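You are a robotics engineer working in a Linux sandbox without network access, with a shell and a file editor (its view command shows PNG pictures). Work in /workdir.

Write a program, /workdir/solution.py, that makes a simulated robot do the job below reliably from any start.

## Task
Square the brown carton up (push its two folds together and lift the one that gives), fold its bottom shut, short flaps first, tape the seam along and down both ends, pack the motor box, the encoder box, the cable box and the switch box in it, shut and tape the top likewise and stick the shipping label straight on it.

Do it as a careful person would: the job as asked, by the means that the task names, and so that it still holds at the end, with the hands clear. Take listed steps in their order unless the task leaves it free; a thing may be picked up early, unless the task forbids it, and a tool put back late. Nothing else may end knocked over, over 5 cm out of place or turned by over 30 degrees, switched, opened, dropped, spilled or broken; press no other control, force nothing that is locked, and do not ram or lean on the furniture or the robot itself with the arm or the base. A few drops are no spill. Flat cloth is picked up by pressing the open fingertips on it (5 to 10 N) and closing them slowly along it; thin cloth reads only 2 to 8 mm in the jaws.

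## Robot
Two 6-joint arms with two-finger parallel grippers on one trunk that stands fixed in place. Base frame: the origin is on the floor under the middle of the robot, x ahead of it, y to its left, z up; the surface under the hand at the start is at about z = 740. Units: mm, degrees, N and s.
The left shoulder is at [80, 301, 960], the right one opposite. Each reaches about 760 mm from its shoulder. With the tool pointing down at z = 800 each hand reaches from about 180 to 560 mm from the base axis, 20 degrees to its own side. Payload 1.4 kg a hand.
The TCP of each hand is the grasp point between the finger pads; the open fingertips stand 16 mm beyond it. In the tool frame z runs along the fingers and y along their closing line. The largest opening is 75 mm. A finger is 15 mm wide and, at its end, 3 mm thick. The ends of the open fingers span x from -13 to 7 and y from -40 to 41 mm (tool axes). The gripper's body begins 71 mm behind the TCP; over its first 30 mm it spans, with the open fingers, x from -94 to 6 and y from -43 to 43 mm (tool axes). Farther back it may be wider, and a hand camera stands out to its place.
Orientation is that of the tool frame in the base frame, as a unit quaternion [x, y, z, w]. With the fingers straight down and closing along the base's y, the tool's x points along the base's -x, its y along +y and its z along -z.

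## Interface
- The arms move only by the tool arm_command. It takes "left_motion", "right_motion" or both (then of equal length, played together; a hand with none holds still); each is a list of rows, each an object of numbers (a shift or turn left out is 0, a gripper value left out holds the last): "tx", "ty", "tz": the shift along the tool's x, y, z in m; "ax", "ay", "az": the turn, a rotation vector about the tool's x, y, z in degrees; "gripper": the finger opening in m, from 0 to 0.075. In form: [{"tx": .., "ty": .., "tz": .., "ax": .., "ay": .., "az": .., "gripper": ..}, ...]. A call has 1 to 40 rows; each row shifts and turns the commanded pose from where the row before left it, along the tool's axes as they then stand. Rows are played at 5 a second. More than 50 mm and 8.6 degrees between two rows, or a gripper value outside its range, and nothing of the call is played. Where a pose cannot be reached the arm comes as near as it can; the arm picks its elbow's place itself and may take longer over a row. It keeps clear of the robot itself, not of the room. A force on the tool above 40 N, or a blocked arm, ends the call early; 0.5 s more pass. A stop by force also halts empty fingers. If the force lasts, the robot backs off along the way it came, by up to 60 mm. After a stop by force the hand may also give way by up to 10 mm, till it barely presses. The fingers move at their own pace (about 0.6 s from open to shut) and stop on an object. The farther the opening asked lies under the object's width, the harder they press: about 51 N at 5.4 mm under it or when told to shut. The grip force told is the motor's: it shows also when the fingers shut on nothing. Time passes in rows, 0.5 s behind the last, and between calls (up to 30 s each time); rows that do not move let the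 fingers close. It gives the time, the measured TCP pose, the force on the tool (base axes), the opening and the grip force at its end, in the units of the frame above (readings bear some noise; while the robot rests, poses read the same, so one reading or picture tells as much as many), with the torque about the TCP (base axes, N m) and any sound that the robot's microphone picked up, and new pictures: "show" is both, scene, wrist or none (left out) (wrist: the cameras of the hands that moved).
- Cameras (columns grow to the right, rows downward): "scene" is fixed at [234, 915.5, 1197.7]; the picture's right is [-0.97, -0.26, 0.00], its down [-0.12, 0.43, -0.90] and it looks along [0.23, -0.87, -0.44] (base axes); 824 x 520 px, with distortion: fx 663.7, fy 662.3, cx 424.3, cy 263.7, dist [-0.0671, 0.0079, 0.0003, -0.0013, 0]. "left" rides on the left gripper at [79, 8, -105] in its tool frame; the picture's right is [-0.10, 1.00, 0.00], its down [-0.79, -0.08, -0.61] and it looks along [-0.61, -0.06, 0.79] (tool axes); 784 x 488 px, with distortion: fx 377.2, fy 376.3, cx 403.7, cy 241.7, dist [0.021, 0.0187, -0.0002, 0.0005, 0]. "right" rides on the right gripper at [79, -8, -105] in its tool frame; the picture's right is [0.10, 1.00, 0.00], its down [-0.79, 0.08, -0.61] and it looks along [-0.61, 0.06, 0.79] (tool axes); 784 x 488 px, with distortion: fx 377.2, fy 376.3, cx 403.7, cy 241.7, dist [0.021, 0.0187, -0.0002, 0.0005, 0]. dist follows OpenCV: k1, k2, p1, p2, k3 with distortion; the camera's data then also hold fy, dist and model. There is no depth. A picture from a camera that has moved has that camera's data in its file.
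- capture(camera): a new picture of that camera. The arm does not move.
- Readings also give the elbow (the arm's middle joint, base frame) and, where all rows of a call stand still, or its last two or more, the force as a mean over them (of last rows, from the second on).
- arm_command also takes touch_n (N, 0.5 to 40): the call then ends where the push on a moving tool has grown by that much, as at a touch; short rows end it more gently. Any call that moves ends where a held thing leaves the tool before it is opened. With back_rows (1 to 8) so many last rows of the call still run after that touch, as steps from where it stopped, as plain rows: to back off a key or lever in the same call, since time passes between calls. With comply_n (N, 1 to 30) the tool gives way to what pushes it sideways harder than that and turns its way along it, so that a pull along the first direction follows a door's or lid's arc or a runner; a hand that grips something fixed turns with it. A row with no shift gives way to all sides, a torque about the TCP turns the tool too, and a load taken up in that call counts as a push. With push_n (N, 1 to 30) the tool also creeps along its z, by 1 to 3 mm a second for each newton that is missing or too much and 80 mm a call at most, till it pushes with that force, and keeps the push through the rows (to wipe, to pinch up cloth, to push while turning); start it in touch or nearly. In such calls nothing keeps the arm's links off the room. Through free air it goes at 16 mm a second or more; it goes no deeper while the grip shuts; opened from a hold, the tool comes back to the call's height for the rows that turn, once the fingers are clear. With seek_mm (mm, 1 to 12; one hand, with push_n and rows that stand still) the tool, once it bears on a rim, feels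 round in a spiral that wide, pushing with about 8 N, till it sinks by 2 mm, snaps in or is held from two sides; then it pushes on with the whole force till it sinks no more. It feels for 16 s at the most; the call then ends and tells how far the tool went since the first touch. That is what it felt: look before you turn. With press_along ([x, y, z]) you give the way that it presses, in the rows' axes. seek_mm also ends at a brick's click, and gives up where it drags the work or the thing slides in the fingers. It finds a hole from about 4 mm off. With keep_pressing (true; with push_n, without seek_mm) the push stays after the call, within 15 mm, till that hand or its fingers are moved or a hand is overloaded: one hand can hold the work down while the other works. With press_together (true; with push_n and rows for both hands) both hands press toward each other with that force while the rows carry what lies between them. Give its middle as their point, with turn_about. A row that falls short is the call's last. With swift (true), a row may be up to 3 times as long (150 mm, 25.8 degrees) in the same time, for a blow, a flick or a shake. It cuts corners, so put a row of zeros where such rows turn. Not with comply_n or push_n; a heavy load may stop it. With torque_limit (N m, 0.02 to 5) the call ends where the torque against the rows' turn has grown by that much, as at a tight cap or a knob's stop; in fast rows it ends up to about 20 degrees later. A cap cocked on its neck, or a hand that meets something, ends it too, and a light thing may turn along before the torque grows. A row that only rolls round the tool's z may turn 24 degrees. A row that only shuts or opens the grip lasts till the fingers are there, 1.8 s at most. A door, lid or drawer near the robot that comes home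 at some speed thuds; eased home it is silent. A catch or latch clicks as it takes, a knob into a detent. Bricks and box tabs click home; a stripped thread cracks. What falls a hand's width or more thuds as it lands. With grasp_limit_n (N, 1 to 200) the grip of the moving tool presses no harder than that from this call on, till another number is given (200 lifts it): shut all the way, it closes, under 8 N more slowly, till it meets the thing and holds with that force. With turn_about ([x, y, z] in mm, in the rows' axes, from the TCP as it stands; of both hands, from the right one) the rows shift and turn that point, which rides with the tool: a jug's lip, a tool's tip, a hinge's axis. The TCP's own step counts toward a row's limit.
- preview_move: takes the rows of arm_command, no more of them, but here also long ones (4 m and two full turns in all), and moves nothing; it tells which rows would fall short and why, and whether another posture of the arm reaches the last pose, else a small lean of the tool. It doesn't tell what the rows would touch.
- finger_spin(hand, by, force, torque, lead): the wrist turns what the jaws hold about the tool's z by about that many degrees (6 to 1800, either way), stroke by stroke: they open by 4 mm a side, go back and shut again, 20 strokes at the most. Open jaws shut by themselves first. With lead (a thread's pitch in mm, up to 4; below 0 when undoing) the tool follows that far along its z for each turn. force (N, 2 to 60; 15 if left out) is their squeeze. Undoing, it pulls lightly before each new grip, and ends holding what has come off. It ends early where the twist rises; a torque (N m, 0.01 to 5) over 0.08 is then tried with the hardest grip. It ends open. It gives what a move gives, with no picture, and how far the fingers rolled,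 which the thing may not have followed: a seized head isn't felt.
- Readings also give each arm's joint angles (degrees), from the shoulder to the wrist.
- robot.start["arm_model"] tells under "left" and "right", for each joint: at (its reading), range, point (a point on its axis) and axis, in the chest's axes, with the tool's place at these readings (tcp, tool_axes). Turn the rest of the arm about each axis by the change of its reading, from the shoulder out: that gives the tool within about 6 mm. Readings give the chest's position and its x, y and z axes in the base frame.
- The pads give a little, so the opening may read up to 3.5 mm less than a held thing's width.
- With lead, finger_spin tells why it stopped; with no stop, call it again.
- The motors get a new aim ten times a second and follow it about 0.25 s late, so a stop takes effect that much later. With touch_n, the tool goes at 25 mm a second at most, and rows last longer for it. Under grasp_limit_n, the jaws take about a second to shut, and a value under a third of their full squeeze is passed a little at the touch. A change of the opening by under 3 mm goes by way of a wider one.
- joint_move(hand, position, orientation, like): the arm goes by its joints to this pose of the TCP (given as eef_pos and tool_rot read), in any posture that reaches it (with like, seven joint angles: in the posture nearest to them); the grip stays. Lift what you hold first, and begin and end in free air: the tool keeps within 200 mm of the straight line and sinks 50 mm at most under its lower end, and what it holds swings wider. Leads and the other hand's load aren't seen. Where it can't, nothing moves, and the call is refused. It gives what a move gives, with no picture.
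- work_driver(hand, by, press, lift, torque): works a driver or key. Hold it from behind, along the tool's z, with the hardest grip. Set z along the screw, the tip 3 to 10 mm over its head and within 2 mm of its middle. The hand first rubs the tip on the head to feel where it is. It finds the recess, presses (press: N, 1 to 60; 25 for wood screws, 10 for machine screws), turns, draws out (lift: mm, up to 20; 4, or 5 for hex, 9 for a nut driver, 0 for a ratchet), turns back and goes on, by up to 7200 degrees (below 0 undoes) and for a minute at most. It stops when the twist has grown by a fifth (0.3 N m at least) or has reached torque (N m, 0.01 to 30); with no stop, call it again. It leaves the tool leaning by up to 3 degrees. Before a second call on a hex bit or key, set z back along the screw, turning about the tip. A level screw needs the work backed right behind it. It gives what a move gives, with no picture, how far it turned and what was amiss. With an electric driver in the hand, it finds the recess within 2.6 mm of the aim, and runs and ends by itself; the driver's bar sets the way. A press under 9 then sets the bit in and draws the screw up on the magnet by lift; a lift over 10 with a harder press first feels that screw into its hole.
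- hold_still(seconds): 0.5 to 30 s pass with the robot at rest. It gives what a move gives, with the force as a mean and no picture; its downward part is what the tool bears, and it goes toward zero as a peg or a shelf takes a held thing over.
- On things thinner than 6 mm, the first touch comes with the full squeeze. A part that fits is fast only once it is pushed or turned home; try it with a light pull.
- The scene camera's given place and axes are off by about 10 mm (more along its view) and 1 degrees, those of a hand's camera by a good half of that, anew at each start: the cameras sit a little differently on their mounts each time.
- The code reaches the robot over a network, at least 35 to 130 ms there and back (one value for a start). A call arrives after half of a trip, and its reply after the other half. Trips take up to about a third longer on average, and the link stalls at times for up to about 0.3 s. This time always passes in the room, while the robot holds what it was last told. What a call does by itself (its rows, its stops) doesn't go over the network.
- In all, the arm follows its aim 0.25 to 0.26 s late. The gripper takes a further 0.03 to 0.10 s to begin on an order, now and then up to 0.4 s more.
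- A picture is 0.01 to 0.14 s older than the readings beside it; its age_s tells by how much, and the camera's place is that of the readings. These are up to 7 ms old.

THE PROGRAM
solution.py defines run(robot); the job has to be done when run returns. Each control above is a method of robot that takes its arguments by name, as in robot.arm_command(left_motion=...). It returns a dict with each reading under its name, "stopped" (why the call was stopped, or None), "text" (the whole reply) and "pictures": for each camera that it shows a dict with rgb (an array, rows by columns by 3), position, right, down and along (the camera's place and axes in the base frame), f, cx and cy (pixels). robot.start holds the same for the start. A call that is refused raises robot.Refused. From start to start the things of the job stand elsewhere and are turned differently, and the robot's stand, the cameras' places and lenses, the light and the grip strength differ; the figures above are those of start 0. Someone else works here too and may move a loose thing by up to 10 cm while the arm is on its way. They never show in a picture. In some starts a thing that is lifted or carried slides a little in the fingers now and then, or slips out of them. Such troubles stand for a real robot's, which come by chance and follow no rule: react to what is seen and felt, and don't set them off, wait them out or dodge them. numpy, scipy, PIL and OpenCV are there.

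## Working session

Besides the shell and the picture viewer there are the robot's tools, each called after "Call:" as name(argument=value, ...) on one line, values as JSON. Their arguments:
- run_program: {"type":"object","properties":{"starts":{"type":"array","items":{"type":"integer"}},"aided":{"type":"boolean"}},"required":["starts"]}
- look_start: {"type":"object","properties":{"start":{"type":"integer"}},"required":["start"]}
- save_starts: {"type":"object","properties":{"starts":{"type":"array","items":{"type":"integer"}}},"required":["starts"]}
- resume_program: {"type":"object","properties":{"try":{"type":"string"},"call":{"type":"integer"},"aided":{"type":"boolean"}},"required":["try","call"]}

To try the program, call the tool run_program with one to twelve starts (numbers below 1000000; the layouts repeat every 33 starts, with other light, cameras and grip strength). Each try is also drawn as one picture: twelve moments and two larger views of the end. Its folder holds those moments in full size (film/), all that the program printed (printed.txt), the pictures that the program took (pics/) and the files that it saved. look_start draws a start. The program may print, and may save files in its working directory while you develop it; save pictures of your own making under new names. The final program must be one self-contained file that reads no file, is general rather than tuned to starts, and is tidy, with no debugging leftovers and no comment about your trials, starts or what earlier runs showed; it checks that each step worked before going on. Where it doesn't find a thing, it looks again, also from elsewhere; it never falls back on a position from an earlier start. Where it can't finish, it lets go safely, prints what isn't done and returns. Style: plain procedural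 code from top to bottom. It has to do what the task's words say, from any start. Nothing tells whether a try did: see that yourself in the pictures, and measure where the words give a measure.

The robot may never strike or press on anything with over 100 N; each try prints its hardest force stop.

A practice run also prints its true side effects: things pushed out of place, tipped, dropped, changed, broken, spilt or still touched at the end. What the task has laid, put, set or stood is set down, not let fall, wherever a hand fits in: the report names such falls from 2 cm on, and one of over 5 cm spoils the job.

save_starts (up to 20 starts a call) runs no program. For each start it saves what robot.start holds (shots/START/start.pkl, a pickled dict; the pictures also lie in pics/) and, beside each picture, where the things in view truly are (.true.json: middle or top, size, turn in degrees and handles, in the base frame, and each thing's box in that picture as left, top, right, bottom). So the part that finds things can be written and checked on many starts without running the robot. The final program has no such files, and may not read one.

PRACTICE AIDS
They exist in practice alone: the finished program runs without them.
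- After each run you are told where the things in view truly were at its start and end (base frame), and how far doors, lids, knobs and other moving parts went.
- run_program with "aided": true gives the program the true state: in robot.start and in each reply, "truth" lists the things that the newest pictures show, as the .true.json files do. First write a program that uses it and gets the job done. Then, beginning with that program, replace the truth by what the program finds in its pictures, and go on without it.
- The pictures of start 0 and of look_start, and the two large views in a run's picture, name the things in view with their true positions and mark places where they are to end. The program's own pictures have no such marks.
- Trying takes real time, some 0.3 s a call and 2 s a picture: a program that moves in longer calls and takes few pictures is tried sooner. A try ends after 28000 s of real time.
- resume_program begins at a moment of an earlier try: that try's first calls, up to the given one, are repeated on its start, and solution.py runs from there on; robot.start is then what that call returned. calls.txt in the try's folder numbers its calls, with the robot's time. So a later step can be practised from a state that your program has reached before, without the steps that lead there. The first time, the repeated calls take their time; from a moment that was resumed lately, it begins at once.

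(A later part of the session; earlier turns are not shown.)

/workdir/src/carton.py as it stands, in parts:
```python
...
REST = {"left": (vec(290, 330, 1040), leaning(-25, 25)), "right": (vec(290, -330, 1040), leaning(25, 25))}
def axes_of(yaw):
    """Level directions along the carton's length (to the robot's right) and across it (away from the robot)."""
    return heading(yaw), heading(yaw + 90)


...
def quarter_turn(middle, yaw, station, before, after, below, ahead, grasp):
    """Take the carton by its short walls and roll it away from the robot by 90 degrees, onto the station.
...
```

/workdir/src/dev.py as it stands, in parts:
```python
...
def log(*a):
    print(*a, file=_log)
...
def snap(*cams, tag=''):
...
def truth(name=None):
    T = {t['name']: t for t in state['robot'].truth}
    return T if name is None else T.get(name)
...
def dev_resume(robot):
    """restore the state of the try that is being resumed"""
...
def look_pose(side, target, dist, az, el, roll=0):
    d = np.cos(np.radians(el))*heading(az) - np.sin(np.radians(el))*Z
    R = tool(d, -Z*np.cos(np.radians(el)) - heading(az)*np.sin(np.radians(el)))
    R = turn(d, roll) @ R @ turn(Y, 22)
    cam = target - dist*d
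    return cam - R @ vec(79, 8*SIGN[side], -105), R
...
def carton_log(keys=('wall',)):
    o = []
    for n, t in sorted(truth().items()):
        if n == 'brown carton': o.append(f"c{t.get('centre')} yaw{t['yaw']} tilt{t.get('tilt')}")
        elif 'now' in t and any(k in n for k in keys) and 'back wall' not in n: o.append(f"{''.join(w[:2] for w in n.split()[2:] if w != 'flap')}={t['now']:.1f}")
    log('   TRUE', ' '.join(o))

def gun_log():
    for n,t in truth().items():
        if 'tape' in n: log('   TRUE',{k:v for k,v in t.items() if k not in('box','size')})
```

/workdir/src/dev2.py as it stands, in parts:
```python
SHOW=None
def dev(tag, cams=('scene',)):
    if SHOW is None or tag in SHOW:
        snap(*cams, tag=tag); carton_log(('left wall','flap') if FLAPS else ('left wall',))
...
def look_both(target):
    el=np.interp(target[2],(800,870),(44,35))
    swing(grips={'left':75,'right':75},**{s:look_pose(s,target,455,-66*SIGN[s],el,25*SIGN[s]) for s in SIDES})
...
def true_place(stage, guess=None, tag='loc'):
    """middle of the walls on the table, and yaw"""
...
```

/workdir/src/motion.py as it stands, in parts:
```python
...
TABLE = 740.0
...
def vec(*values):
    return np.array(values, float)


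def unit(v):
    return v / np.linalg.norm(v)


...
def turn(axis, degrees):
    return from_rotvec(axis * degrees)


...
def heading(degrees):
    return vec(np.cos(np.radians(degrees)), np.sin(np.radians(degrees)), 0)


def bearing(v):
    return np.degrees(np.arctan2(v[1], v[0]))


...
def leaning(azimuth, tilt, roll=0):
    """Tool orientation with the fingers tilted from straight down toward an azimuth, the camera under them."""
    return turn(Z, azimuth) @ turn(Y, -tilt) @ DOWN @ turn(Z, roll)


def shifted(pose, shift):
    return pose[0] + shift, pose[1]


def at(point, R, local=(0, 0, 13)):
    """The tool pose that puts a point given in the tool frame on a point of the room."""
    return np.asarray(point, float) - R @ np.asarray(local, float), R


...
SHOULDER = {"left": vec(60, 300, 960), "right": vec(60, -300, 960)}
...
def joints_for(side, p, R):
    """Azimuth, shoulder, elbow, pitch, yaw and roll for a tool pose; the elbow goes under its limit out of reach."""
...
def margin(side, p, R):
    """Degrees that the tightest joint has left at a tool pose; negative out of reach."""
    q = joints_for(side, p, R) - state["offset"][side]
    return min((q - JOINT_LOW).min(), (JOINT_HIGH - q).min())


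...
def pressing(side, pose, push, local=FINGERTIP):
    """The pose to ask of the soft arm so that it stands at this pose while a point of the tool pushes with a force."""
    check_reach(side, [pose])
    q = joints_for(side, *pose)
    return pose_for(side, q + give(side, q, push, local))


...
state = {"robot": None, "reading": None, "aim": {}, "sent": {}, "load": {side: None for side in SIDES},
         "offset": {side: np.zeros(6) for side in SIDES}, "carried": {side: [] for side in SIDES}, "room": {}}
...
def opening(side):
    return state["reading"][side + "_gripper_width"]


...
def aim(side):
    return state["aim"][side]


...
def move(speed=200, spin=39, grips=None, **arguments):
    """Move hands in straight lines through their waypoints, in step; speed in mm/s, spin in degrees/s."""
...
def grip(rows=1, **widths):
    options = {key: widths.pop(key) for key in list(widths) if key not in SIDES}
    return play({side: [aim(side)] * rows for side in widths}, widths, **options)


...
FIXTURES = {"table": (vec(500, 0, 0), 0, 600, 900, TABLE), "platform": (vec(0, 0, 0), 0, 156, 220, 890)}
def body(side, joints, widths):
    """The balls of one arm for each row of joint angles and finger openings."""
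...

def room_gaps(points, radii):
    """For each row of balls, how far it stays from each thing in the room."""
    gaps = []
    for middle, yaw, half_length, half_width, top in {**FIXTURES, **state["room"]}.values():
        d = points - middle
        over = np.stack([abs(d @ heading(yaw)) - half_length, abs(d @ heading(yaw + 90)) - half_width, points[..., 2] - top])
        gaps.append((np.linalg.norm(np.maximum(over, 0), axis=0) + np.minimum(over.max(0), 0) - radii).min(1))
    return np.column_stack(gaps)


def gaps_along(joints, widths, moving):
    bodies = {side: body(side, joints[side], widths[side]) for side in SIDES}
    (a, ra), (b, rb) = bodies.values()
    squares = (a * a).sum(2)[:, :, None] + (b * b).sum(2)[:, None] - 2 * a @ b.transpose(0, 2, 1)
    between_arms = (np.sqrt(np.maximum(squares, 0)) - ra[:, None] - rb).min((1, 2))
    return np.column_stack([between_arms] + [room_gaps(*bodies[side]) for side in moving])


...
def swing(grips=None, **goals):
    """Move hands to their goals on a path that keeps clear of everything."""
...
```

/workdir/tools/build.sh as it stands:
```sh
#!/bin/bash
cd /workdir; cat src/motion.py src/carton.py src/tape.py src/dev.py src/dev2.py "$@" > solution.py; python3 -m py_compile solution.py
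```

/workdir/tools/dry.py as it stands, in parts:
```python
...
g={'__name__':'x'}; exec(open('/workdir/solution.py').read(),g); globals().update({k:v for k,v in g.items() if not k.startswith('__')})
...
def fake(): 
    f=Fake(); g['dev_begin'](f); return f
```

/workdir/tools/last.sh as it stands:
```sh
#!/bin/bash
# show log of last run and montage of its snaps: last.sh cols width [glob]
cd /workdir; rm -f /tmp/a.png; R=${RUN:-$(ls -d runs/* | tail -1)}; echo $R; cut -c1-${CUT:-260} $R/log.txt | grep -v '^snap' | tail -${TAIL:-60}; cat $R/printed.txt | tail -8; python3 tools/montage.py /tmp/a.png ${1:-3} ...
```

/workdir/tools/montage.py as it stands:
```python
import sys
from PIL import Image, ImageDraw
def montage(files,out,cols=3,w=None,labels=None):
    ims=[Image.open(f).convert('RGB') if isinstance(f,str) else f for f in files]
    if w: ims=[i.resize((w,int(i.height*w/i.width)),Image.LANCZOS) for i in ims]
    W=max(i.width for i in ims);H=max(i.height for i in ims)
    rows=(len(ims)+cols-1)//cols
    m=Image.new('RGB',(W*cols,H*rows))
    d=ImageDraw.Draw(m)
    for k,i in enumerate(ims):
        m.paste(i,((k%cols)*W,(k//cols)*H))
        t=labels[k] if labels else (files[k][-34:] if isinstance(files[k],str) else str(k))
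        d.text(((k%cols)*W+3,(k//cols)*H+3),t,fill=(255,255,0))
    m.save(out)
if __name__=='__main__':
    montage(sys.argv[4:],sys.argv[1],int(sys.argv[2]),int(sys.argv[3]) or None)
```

View /tmp/a.png

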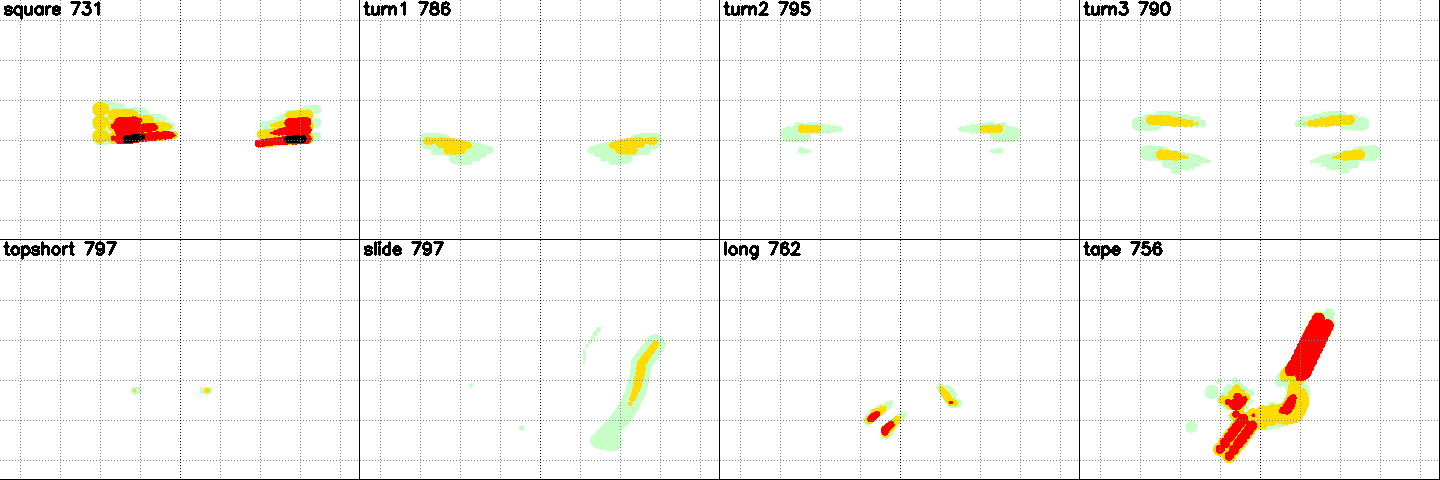

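```bash
cd /workdir; python3 - <<'EOF'
s=open('src/motion.py').read()
s=s.replace('''def room_gaps(points, radii):
    """For each row of balls, how far it stays from each thing in the room."""
    gaps = []
    for middle, yaw, half_length, half_width, top in {**FIXTURES, **state["room"]}.values():
''','''def room_gaps(points, radii, ignore=()):
    """For each row of balls, how far it stays from each thing in the room."""
    gaps = []
    blocks = [block for name, block in {**FIXTURES, **state["room"]}.items() if name not in ignore]
    for middle, yaw, half_length, half_width, top in blocks:
''')
s=s.replace('''def gaps_along(''','''def fits(side, poses, width, ignore=(), gap=-2.0):
    """Whether a hand reaches all these poses without touching anything but the things named."""
    if any(margin(side, *pose) < 2 for pose in poses):
        return False
    joints = np.array([joints_for(side, *pose) for pose in poses])
    return room_gaps(*body(side, joints, np.full(len(poses), width)), ignore).min() > gap


def gaps_along(''')
open('src/motion.py','w').write(s)
EOF
cat > src/boxes.py <<'EOF'


# ---------------------------------------------------------------- boxes

BOX_SIZE = {"motor box": (100, 55, 40), "encoder box": (75, 50, 35), "cable box": (85, 52, 28), "switch box": (70, 45, 30)}
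# The hand only just fits between the flaps, so each box is held in its own way: the tilt of the fingers and how far
# the box's middle lies beyond the TCP. Its slot is where the middle ends, along and across the carton.
PACKING_GRASP = {"motor box": (-8, -26), "encoder box": (28, 18), "cable box": (-8, -21), "switch box": (28, 18)}
PACKING_SLOT = {"motor box": (-42, -37), "encoder box": (72, 38), "cable box": (-38, 38), "switch box": (74, -38)}
OTHER_GRASPS = [(tilt, 0) for tilt in (0, 15, 28)] + [(tilt, 16) for tilt in (28, 38, 46)]
FLOOR = TABLE + 8
HANDY = vec(400, 330, TABLE)


def note_box(name, middle, yaw):
    length, width, height = BOX_SIZE[name]
    state["room"][name] = (middle, yaw, length / 2, width / 2, TABLE + height)


def box_pose(name, middle, azimuth, grasp, lift=0.0):
    tilt, beyond = grasp
    return middle - beyond * heading(azimuth) + (max(23, BOX_SIZE[name][2] - 14) + lift) * Z, leaning(azimuth, tilt)


def box_balls(name, middle, yaw):
    length, width, height = BOX_SIZE[name]
    return np.array([middle + a * (length / 2 - 14) * heading(yaw) + b * (width / 2 - 14) * heading(yaw + 90) + height / 2 * Z
                     for a in (-1, 0, 1) for b in (-1, 1)])


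def box_gap(name, middle, yaw):
    """How far a box at this place would be from the other things."""
    return room_gaps(box_balls(name, middle, yaw)[None], 17, (name, "table")).min()


def can_grasp(name, middle, azimuth, grasp):
    return fits("left", [box_pose(name, middle, azimuth, grasp, lift) for lift in (0, 50)], BOX_SIZE[name][1] + 16, (name,))


def grasp_azimuth(name, middle, yaw, grasp):
    """The way along the box in which the fingers can lean for this grasp, or None."""
    ways = [azimuth for azimuth in (yaw, yaw + 180) if can_grasp(name, middle, azimuth, grasp)]
    return max(ways, key=lambda azimuth: margin("left", *box_pose(name, middle, azimuth, grasp)), default=None)


def pick_box(name, azimuth, grasp):
    middle, width = state["room"][name][0], BOX_SIZE[name][1]
    swing(left=box_pose(name, middle, azimuth, grasp, 50), grips={"left": min(75, width + 24)})
    move(speed=90, left=box_pose(name, middle, azimuth, grasp))
    grip(left=width - 8)
    dev('grasped')
    p, R = aim("left")
    state["carried"]["left"] = [(*R.T @ (ball - p), 18) for ball in box_balls(name, middle, azimuth)]
    del state["room"][name]
    move(speed=120, left=box_pose(name, middle, azimuth, grasp, 50))


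def let_go_of_box(name):
    grip(left=BOX_SIZE[name][1] + 11)
    state["carried"]["left"] = []


def carry_box(name, azimuth, grasp, goal, goal_azimuth):
    pick_box(name, azimuth, grasp)
    swing(left=box_pose(name, goal, goal_azimuth, grasp, 50))
    move(speed=90, left=box_pose(name, goal, goal_azimuth, grasp, -2))
    let_go_of_box(name)
    note_box(name, goal, goal_azimuth)
    move(speed=120, left=box_pose(name, goal, goal_azimuth, grasp, 50))


def drag_pose(name, middle, roll, lift=0.0):
    """The closed fingertips on a box's top, tilted no more than the distance calls for."""
    out = middle - SHOULDER["left"]
    tilt = np.interp(np.hypot(*out[:2]), (430, 600, 730), (10, 42, 66))
    return at(middle + (BOX_SIZE[name][2] + 3 + lift) * Z, leaning(bearing(out), tilt, roll))


def drag_box(name, goal, roll):
    middle, yaw = state["room"][name][:2]
    push = -7 * Z + 3.5 * unit(goal - middle)
    swing(left=drag_pose(name, middle, roll, 40), grips={"left": 0})
    move(speed=60, left=pressing("left", drag_pose(name, middle, roll), -7 * Z))
    dev('pressed')
    move(speed=80, left=[pressing("left", drag_pose(name, middle + t * (goal - middle), roll), push) for t in np.linspace(0.1, 1, 6)])
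    dev('dragged')
    move(speed=120, left=[drag_pose(name, goal, roll), drag_pose(name, goal, roll, 40)])
    note_box(name, goal, yaw)


def pack_box(name, azimuth, middle, yaw):
    """Lower a box into its slot; the hand passes the flaps' edges in the middle of the opening."""
    (u, v), grasp, (along, across) = axes_of(yaw), PACKING_GRASP[name], PACKING_SLOT[name]
    slot = box_pose(name, middle + along * u + across * v, yaw, grasp, FLOOR - TABLE - 2)

    def in_opening(height, tilt, aside=0.0):
        return middle + (4.5 + 1.68 * tilt) * u + aside * v + (height - TABLE) * Z, leaning(yaw, tilt)

    way_in = [in_opening(990, max(grasp[0], 14)), in_opening(905, max(grasp[0], 0)), in_opening(850, grasp[0], 0.5 * across),
              shifted(slot, 46 * Z), slot]
    pick_box(name, azimuth, grasp)
    swing(left=way_in[0])
    dev('above')
    move(speed=110, left=way_in[1:-1])
    move(speed=60, left=slot)
    dev('in')
    let_go_of_box(name)
    move(speed=140, left=way_in[-2::-1])
EOF
sed -i 's#src/tape.py#src/tape.py src/boxes.py#' tools/build.sh
cat >> src/dev2.py <<'EOF'
def note_gun(handle,yaw):
    f=turn(Z,yaw)
    state['room']['gun']=(handle+f@vec(133,25,0),yaw,54,54,TABLE+58)
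    state['room']['handle']=(handle+f@vec(85,-8,0),yaw,160,30,TABLE+50)
def true_boxes():
    for n in BOX_SIZE:
        t=truth(n)
        if t:
            log('   TRUE',n,t['centre'],t['yaw'],t['tilt'])
            if t['centre'][2]<TABLE+BOX_SIZE[n][2]/2+3: note_box(n,vec(*t['centre'][:2],TABLE),t['yaw'])
EOF
cat > exp/p13.py <<'EOF'
def run(robot):
    global SHOW
    dev_resume(robot); state['robot'].quiet=False; SHOW=('held','down')
    note_gun(vec(399,-355,TABLE)-turn(Z,52)@vec(94,18,0),52); state['room']['dish']=(vec(360,500,0),-90,55,55,812)
    m,yaw=vec(384,-1,TABLE),-89; station=vec(385,25,TABLE)
    quarter_turn(m,yaw,station+vec(12,0,0),'lying','upright',89,54,(-30,25))
    state['room']['carton']=(station,-90,124,89,930)
    m,yaw=true_place('upright',station); log(m,yaw); gun_log(); true_boxes()
    swing(right=REST['right'])
EOF
tools/build.sh exp/p13.py
```

```text
(no output)
```

Call:
resume_program(try="063_start4", call=141, aided=true)

```text
start 4: the program ran to its end; ended at 291 s after 13 calls; force stops 0; side effects: none; picture: runs/064_start4/film.png
truly, at the start (base frame, mm): brown carton middle [430.0, 105.0, 742.0], turned -90.0 degrees; motor box middle [492.0, 329.0, 760.0], turned -51.0 degrees; brown carton inside top [385.0, 105.0, 828.0], turned -90.0 degrees; encoder box middle [512.0, 459.0, 757.0], turned -89.0 degrees; cable box middle [634.0, 184.0, 754.0], turned -118.0 degrees; switch box middle [625.0, 440.0, 755.0], turned 146.0 degrees; shipping label middle [625.0, -335.0, 815.0], turned -90.0 degrees; tennis ball middle [360.0, 500.0, 777.0], turned -90.0 degrees; brown carton back bottom flap middle [336.0, -65.0, 752.0], turned to 0.0 degrees (shut 90.0, open 0.0); brown carton right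 bottom flap middle [340.0, -100.0, 745.0], turned to -0.0 degrees (shut 90.0, open 0.0); white dish middle [360.0, 500.0, 751.0], turned -90.0 degrees; brown carton back wall middle [430.0, -65.0, 752.0], turned to 178.0 degrees (shut 90.0, open 0.0); brown carton front bottom flap middle [336.0, 105.0, 742.0], turned to 0.0 degrees (shut 90.0, open 0.0); brown carton right wall middle [430.0, -100.0, 745.0], turned to 2.0 degrees (shut 90.0, open 0.0); blue shorts middle [26.0, 643.0, 766.0], its own corners (two of the hem, then the upper outer ends) [[76.0, 628.0, 741.0], [-6.0, 598.0, 741.0], [-17.0, 655.0, 761.0], [-9.0, 674.0, 741.0]], the middle of its top edge [-56.0, 623.0, 759.0], 28% lying open; brown carton left bottom flap middle [340.0, 140.0, 749.0], turned to 0.0 degrees (shut 90.0, open 0.0)
truly, at the end (base frame, mm): brown carton middle [465.0, 25.0, 792.0], turned -92.0 degrees; cable box middle [634.0, 184.0, 754.0], turned -118.0 degrees; switch box middle [625.0, 440.0, 755.0], turned 146.0 degrees; shipping label middle [625.0, -335.0, 815.0], turned -90.0 degrees; brown carton left top flap middle [382.0, 146.0, 882.0], turned to 1.1 degrees (shut 90.0, open 0.0); brown carton back top flap middle [292.0, 24.0, 886.0], turned to 0.8 degrees (shut 90.0, open 0.0); brown carton left wall middle [382.0, 146.0, 792.0], turned to 87.8 degrees (shut 90.0, open 0.0); brown carton right top flap middle [374.0, -96.0, 882.0], turned to 1.5 degrees (shut 90.0, open 0.0); red tape gun middle [399.0, -363.0, 769.0], turned 49.0 degrees; brown carton front top flap middle [464.0, 25.0, 886.0], turned to 0.6 degrees (shut 90.0, open 0.0); brown carton back wall middle [291.0, 24.0, 792.0], turned to 92.2 degrees (shut 90.0, open 0.0); brown carton left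 bottom flap middle [382.0, 103.0, 746.0], turned to 90.0 degrees (shut 90.0, open 0.0); brown carton right wall middle [374.0, -97.0, 792.0], turned to 87.8 degrees (shut 90.0, open 0.0); brown carton back bottom flap middle [334.0, 23.0, 742.0], turned to 90.2 degrees (shut 90.0, open 0.0); tennis ball middle [360.0, 500.0, 777.0], turned -90.0 degrees; brown carton front bottom flap middle [422.0, 27.0, 742.0], turned to 90.2 degrees (shut 90.0, open 0.0)
truly, parts that move: brown carton back bottom flap turns from 90 (shut) to 0 (open) degrees: 0 at the start, 0 to 90.3 on the way, 90.2 at the end; brown carton right bottom flap turns from 90 (shut) to 0 (open) degrees: -0 at the start, -0 to 91.7 on the way, 90 at the end; brown carton back wall turns from 90 (shut) to 0 (open) degrees: 178 at the start, 92.2 to 178 on the way, 92.2 at the end; brown carton front bottom flap turns from 90 (shut) to 0 (open) degrees: 0 at the start, 0 to 90.3 on the way, 90.2 at the end; brown carton right wall turns from 90 (shut) to 0 (open) degrees: 2 at the start, 2 to 87.8 on the way, 87.8 at the end; brown carton left bottom flap turns from 90 (shut) to 0 (open) degrees: 0 at the start, 0 to 91 on the way, 90 at the end; brown carton left wall turns from 90 (shut) to 0 (open) degrees: 87.8 at the start, 87.8 to 87.8 on the way, 87.8 at the end; brown carton back top flap turns from 90 (shut) to 0 (open) degrees: 0.2 at the start, 0.2 to 0.8 on the way, 0.8 at the end
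```

```bash
cd /workdir; CUT=190 TAIL=50 tools/last.sh 3 500; tail -3 $(ls -d runs/* | tail -1)/calls.txt
```

```text
runs/064_start4
resumed /workdir/runs/063_start4/states.pkl 141
#142 t=267.1 rt=10  L[350.8 193.7 918. ] e[1.9 0.8 3. ] F[ 0.3 -0.1  0.9] w74.5 R[ 355.7 -195.9  915.2] e[0.1 0.1 0.2] F[-1.5  1.1  3. ] w75.1 
#143 t=268.2 rt=11  L[349.5 169.7 860.4] e[0.2 3.7 5.4] F[-0.8 -0.7  2. ] w74.5 R[ 354.3 -169.4  855.5] e[-0.9 -0.4  0.5] F[ 0.4 -1.8  2.8] w75.1 
#144 t=269.5 rt=13  L[351.  139.4 862.6] e[9.3 9.8 2.7] F[1.  5.9 1.9] w74.5 R[ 349.  -137.8  857.6] e[ 3.1 -5.3 -2. ] F[-0.5 -5.5  0.5] w75.1 
   TRUE c[390.0, 1.0, 915.0] yaw-91.0 tilt180 lewa=87.8
#146 t=275.2 rt=23  L[425.6 162.1 855.6] e[ 0.2 14.5 -5.5] F[-1.2  3.4  1.3] w74.5 R[ 423.6 -111.4  854.2] e[ -1.6 -14.1  -7.6] F[-3.1 -5.3 -0.5] w75.1 
#147 t=276.6 rt=25  L[423.8 162.  833.6] e[-1.7 14.5 -2.4] F[-2.7  3.9 -0.1] w74.5 R[ 425.9 -111.2  832.6] e[  0.6 -13.9  -4.3] F[-0.9 -4.8  0.3] w75.1 
   TRUE c[465.0, 25.0, 792.0] yaw-92.0 tilt90 lewa=87.8
#149 t=279.6 rt=30  L[422.4 255.3 919.1] e[ 1.8  1.7 -0.5] F[1.8 0.  1. ] w74.5 R[ 421.3 -202.8  919.3] e[ 0.8  0.8 -0.2] F[ 1.1 -0.7 -0.8] w75.1 
#150 t=288.2 rt=37  L[ 277.   233.1 1050. ] e[1.6 1.  3.4] F[-0.2  1.2 -1.7] w74.5 R[ 275.9 -182.4 1043.8] e[ 0.5 -0.3 -2.8] F[ 0.4 -0.4 -1.4] w75.1 
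   TRUE c[465.0, 25.0, 792.0] yaw-92.0 tilt90 bato=0.8 frto=0.6 lebo=90.0 leto=1.1 lewa=87.8 ribo=90.0 rito=1.5
[378.1  28.  740. ] -92.0
   TRUE {'name': 'red tape gun', 'centre': [399.0, -363.0, 769.0], 'yaw': 49.0, 'tilt': 0, 'foot_top_z': [740.0, 798.0], 'handles': [[351.0, -445.0, 769.0]]}
   TRUE motor box [492.0, 329.0, 760.0] -51.0 0
   TRUE encoder box [512.0, 459.0, 757.0] -89.0 0
   TRUE cable box [634.0, 184.0, 754.0] -118.0 0
   TRUE switch box [625.0, 440.0, 755.0] 146.0 0
#154 t=290.6 rt=43  R[ 291.5 -330.2 1037.9] e[ 1.5 -0.2 -2.1] F[ 1.3 -0.2  1.1] w75.1 
152 288.3 s capture
153 288.4 s capture
154 290.6 s arm_command
```

View /tmp/a.png

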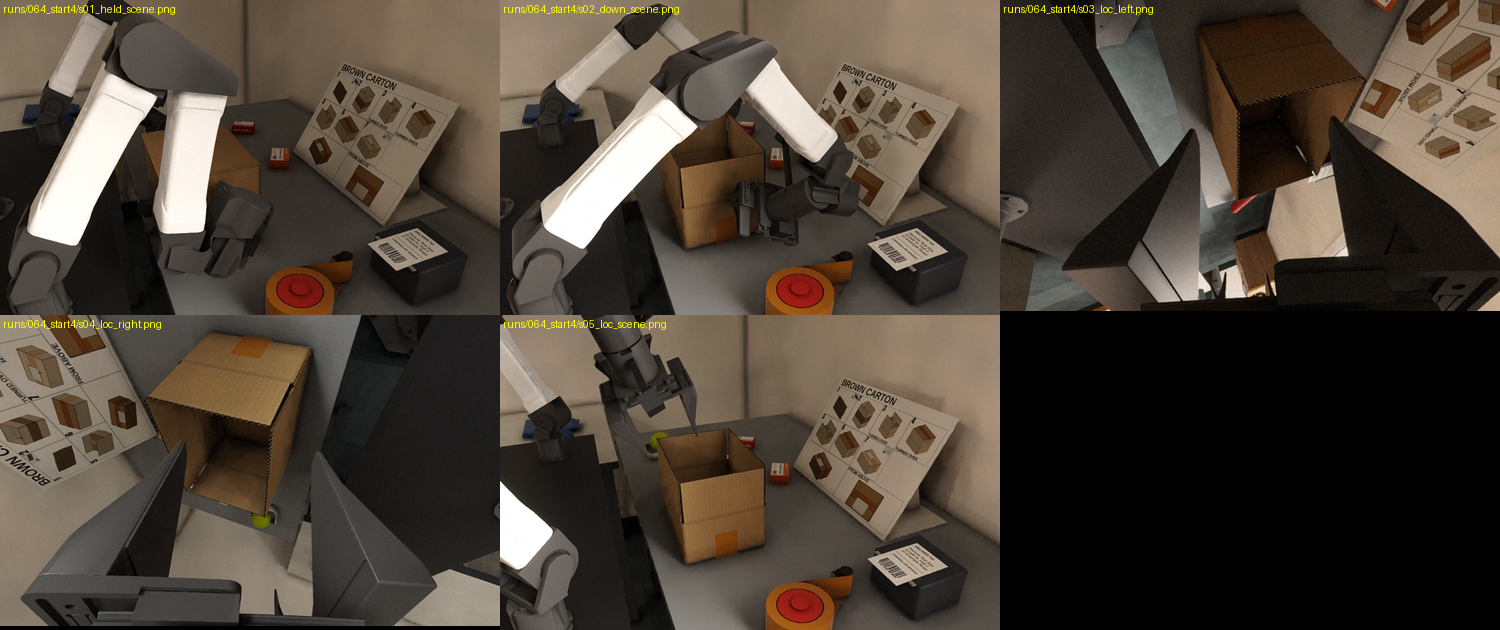

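```bash
cd /workdir; cat > /tmp/d4.py <<'EOF'
exec(open('/workdir/tools/dry.py').read())
f=fake(); room=state['room']; st=vec(400,0,TABLE)
note_gun(vec(399,-355,TABLE)-turn(Z,52)@vec(94,18,0),52); room['carton']=(st,-90,124,136,918)
fp=g['free_path']
def fp2(ends,widths,moving):
    j=fp(ends,widths,moving); b,r=body('right',j['right'],widths['right']); G=room_gaps(b,r); print(ends['right']); print(list({**FIXTURES,**room}),G.min(0),G.argmin(0))
    for k in range(0,41,4):
        i=(b[k,:,2]-r).argmin(); print(k,i,b[k,i],r[i],G[k,2:4], j['right'][k])
    return j
look_both(st+90*Z); g['free_path']=fp2
quarter_turn(vec(384,-1,TABLE),-89,vec(397,25,TABLE),'lying','upright',89,54,(-30,25))
EOF
python3 /tmp/d4.py; python3 tools/montage.py /tmp/a.png 4 450 runs/064_start4/film/*; ls runs/064_start4/film
```

```text
(array([ 25.7, -22.7, 108.8,  68.1,   6.2, -58.8]), array([-13.4,  13.5, 150.8, -27.5,  67.4,  71.1]))
['table', 'platform', 'gun', 'handle', 'carton'] [110.5  99.5  56.2  87.4  59.5] [40 40 40 40 40]
0 33 [  55.1 -302.4 1020.9] 38.0 [264.9 294.7] [ 25.7 -22.7 108.8  68.1   6.2 -58.8]
4 33 [  57.3 -301.1 1021.9] 38.0 [242.1 271.9] [ 22.4 -20.4 112.5  57.9  12.5 -47.2]
8 33 [  59.6 -300.1 1022.8] 38.0 [221.7 251.1] [ 19.2 -18.  116.4  47.2  19.1 -34.7]
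12 33 [  62.1 -299.4 1023.6] 38.0 [204.8 232.6] [ 15.8 -15.6 120.3  36.4  26.  -21.2]
16 1 [ 389.4 -173.5  981.8] 10.0 [187.8 213.7] [ 11.6 -12.9 124.3  26.3  32.7  -7.2]
20 1 [ 396.2 -180.8  961.4] 10.0 [165.7 191.3] [  6.1  -9.7 128.1  17.5  38.8   6.7]
24 1 [ 397.9 -197.   938.4] 10.0 [138.5 165.8] [ -0.3  -5.8 131.8  10.2  44.2  19.9]
28 1 [ 393.7 -212.7  915.3] 10.0 [112.3 142. ] [ -6.4  -1.3 135.8   3.2  49.2  32.5]
32 1 [ 383.6 -217.8  895.8] 10.0 [ 94.2 116.8] [-10.8   3.6 140.2  -5.2  54.6  45.1]
36 11 [ 376.7 -266.8  884.3] 12.0 [74.6 94.3] [-12.9   8.5 145.3 -15.6  60.7  57.9]
40 17 [ 353.6 -277.5  864.5] 14.0 [56.2 87.4] [-13.4  13.5 150.8 -27.5  67.4  71.1]
00_188s.png
01_200s.png
02_215s.png
03_215s.png
04_227s.png
05_239s.png
06_259s.png
07_270s.png
08_277s.png
09_277s.png
10_288s.png
11_291s.png
```

View /tmp/a.png

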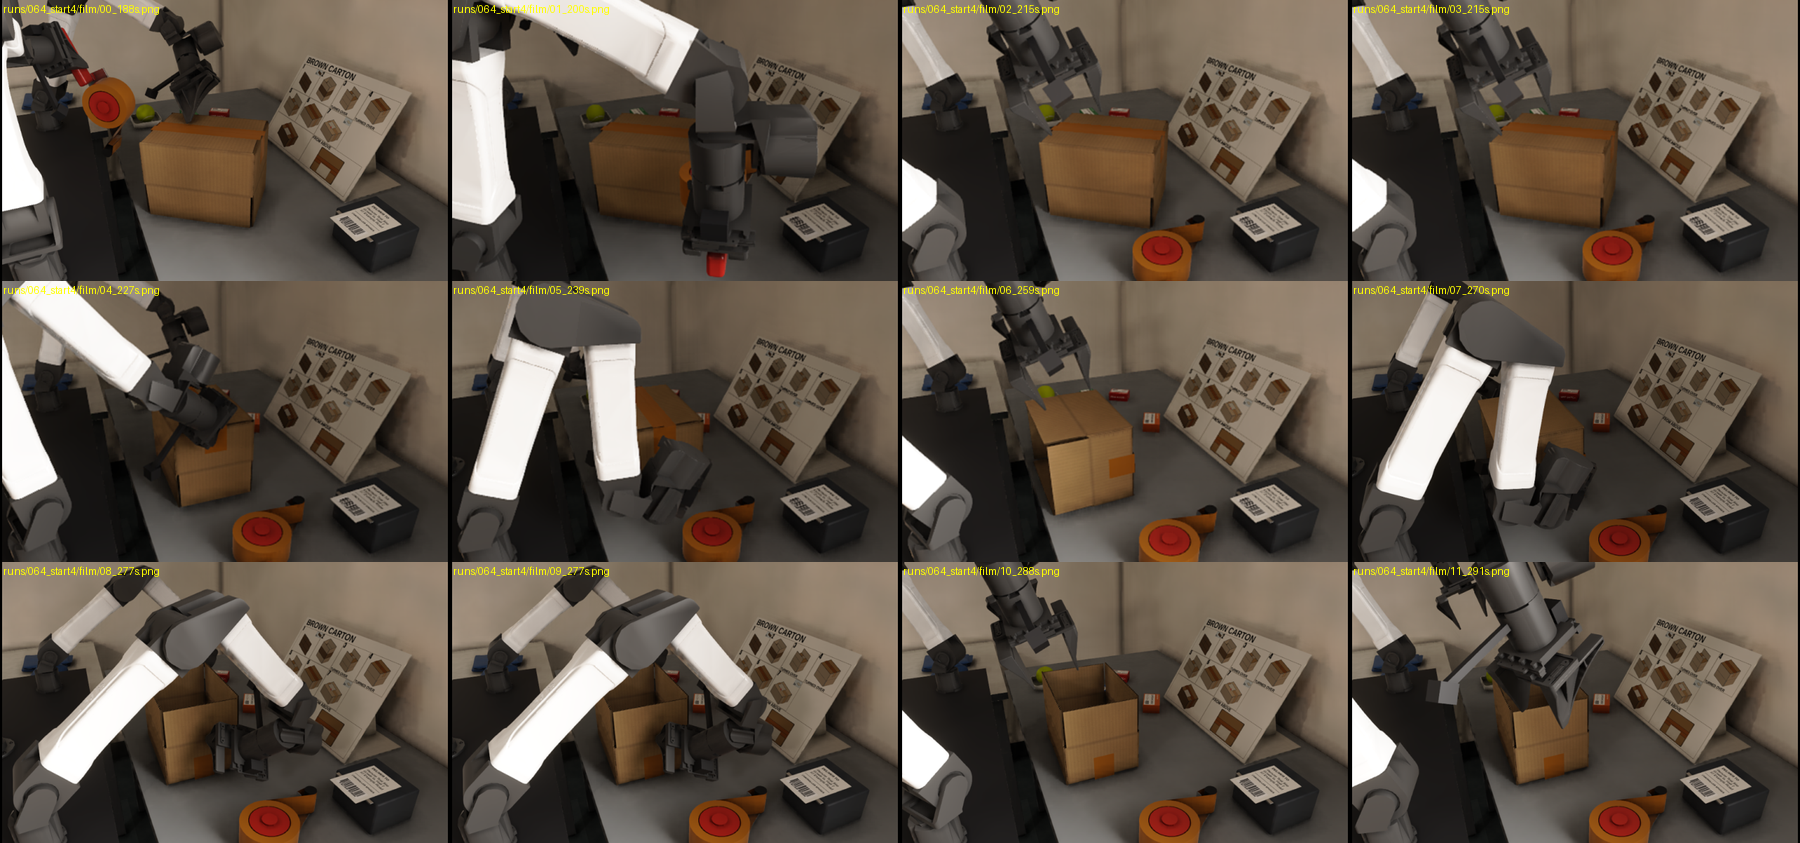

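```bash
cd /workdir; cat >> src/boxes.py <<'EOF'


def bring_nearer(name, allowed):
    """Carry a box to an allowed spot from where it can be packed, or else drag it on; False if neither is possible."""
    middle, yaw = state["room"][name][:2]
    spots = [vec(x, y, TABLE) for x in range(250, 600, 25) for y in range(200, 540, 25)]
    spots = sorted(filter(allowed, spots), key=lambda spot: np.linalg.norm(spot - HANDY))
    for grasp in OTHER_GRASPS:
        azimuth = grasp_azimuth(name, middle, yaw, grasp)
        for spot in spots if azimuth is not None else ():
            for way in (0, -30, 30, -60, 60, -90, 90):
                if (box_gap(name, spot, way) > 28 and can_grasp(name, spot, way, grasp)
                        and grasp_azimuth(name, spot, way, PACKING_GRASP[name]) is not None):
                    carry_box(name, azimuth, grasp, spot, way)
                    return True
    goals = [middle + length * heading(way) for way in range(0, 360, 15) for length in range(40, 241, 25)]
    goals = [goal for goal in goals if np.linalg.norm(goal - HANDY) < np.linalg.norm(middle - HANDY) - 25]
    least = min(box_gap(name, middle, yaw) - 1, 10)
    for goal in sorted(goals, key=lambda goal: np.linalg.norm(goal - HANDY) + 0.5 * np.linalg.norm(goal - middle)):
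        way = [middle + t * (goal - middle) for t in np.linspace(0, 1, 9)]
        if box_gap(name, goal, yaw) > 20 and all(box_gap(name, place, yaw) > least for place in way):
            for roll in (0, 50, -50, 90, -90):
                if fits("left", [drag_pose(name, place, roll) for place in way], 0, (name,), 6):
                    drag_box(name, goal, roll)
                    return True
    return False
EOF
cat > exp/p14.py <<'EOF'
def run(robot):
    global SHOW,OTHER_GRASPS
    dev_resume(robot); state['robot'].quiet=False; SHOW=('in','dragged','above')
    m,yaw=state['room']['carton'][:2]
    def see():
        swing(left=look_pose('left',vec(520,330,750),400,0,62),grips={'left':75}); snap('left',tag='boxes'); true_boxes()
    def pack(n):
        az=grasp_azimuth(n,*state['room'][n][:2],PACKING_GRASP[n]); log('PACK',n,az)
        if az is not None: pack_box(n,az,m,yaw); snap('left',tag='out'); true_boxes(); carton_log(('xx',))
    pack('motor box'); pack('encoder box')
    keep=OTHER_GRASPS; OTHER_GRASPS=[]
    log(bring_nearer('cable box',lambda p:p[1]>250),state['room']['cable box']); see()
    log(bring_nearer('switch box',lambda p:p[1]>250),state['room']['switch box']); see()
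    OTHER_GRASPS=keep
    for n in ('cable box','switch box'):
        if grasp_azimuth(n,*state['room'][n][:2],PACKING_GRASP[n]) is None:
            log(bring_nearer(n,lambda p:p[1]>250),state['room'][n]); see()
        pack(n)
    m,yaw=true_place('upright',m); true_boxes()
EOF
tools/build.sh exp/p14.py
```

```text
(no output)
```

Call:
resume_program(try="064_start4", call=154, aided=true)

```text
start 4: the program ran to its end; ended at 412 s after 73 calls; force stops 0; side effects: none; picture: runs/065_start4/film.png
truly, at the start (base frame, mm): brown carton middle [430.0, 105.0, 742.0], turned -90.0 degrees; motor box middle [492.0, 329.0, 760.0], turned -51.0 degrees; brown carton inside top [385.0, 105.0, 828.0], turned -90.0 degrees; encoder box middle [512.0, 459.0, 757.0], turned -89.0 degrees; cable box middle [634.0, 184.0, 754.0], turned -118.0 degrees; switch box middle [625.0, 440.0, 755.0], turned 146.0 degrees; shipping label middle [625.0, -335.0, 815.0], turned -90.0 degrees; tennis ball middle [360.0, 500.0, 777.0], turned -90.0 degrees; brown carton back bottom flap middle [336.0, -65.0, 752.0], turned to 0.0 degrees (shut 90.0, open 0.0); brown carton right bottom flap middle [340.0, -100.0, 745.0], turned to -0.0 degrees (shut 90.0, open 0.0); white dish middle [360.0, 500.0, 751.0], turned -90.0 degrees; brown carton back wall middle [430.0, -65.0, 752.0], turned to 178.0 degrees (shut 90.0, open 0.0); brown carton front bottom flap middle [336.0, 105.0, 742.0], turned to 0.0 degrees (shut 90.0, open 0.0); brown carton right wall middle [430.0, -100.0, 745.0], turned to 2.0 degrees (shut 90.0, open 0.0); blue shorts middle [26.0, 643.0, 766.0], its own corners (two of the hem, then the upper outer ends) [[76.0, 628.0, 741.0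], [-6.0, 598.0, 741.0], [-17.0, 655.0, 761.0], [-9.0, 674.0, 741.0]], the middle of its top edge [-56.0, 623.0, 759.0], 28% lying open; brown carton left bottom flap middle [340.0, 140.0, 749.0], turned to 0.0 degrees (shut 90.0, open 0.0)
truly, at the end (base frame, mm): brown carton middle [458.0, 12.0, 792.0], turned -97.0 degrees; motor box middle [339.0, 62.0, 767.0], turned -105.0 degrees; encoder box middle [396.0, -50.0, 765.0], turned 80.0 degrees; cable box middle [613.0, 198.0, 766.0], turned -114.0 degrees; switch box middle [607.0, 415.0, 762.0], turned 141.0 degrees; shipping label middle [625.0, -335.0, 815.0], turned -90.0 degrees; brown carton right top flap middle [357.0, -103.0, 882.0], turned to -1.4 degrees (shut 90.0, open 0.0); brown carton left top flap middle [386.0, 139.0, 882.0], turned to 1.1 degrees (shut 90.0, open 0.0); brown carton back top flap middle [284.0, 27.0, 886.0], turned to -1.3 degrees (shut 90.0, open 0.0); brown carton right wall middle [357.0, -102.0, 792.0], turned to 87.8 degrees (shut 90.0, open 0.0); brown carton left wall middle [386.0, 140.0, 792.0], turned to 87.8 degrees (shut 90.0, open 0.0); brown carton front top flap middle [458.0, 12.0, 886.0], turned to 0.4 degrees (shut 90.0, open 0.0); brown carton back wall middle [285.0, 26.0, 792.0], turned to 92.2 degrees (shut 90.0, open 0.0); brown carton right bottom flap middle [361.0, -59.0, 746.0], turned to 89.9 degrees (shut 90.0, open 0.0); brown carton left bottom flap middle [383.0, 97.0, 746.0], turned to 89.9 degrees (shut 90.0, open 0.0); red tape gun middle [399.0, -363.0, 769.0], turned 49.0 degrees
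truly, parts that move: brown carton back bottom flap turns from 90 (shut) to 0 (open) degrees: 0 at the start, 0 to 90.2 on the way, 90.1 at the end; brown carton right bottom flap turns from 90 (shut) to 0 (open) degrees: -0 at the start, -0 to 90 on the way, 89.9 at the end; brown carton back wall turns from 90 (shut) to 0 (open) degrees: 178 at the start, 92.2 to 178 on the way, 92.2 at the end; brown carton front bottom flap turns from 90 (shut) to 0 (open) degrees: 0 at the start, 0 to 90.3 on the way, 90.2 at the end; brown carton right wall turns from 90 (shut) to 0 (open) degrees: 2 at the start, 2 to 87.8 on the way, 87.8 at the end; brown carton left bottom flap turns from 90 (shut) to 0 (open) degrees: 0 at the start, 0 to 90 on the way, 89.9 at the end; brown carton right top flap turns from 90 (shut) to 0 (open) degrees: -0 at the start, -2.4 to 2.3 on the way, -1.4 at the end; brown carton left top flap turns from 90 (shut) to 0 (open) degrees: 0 at the start, 0 to 1.1 on the way, 1.1 at the end
```

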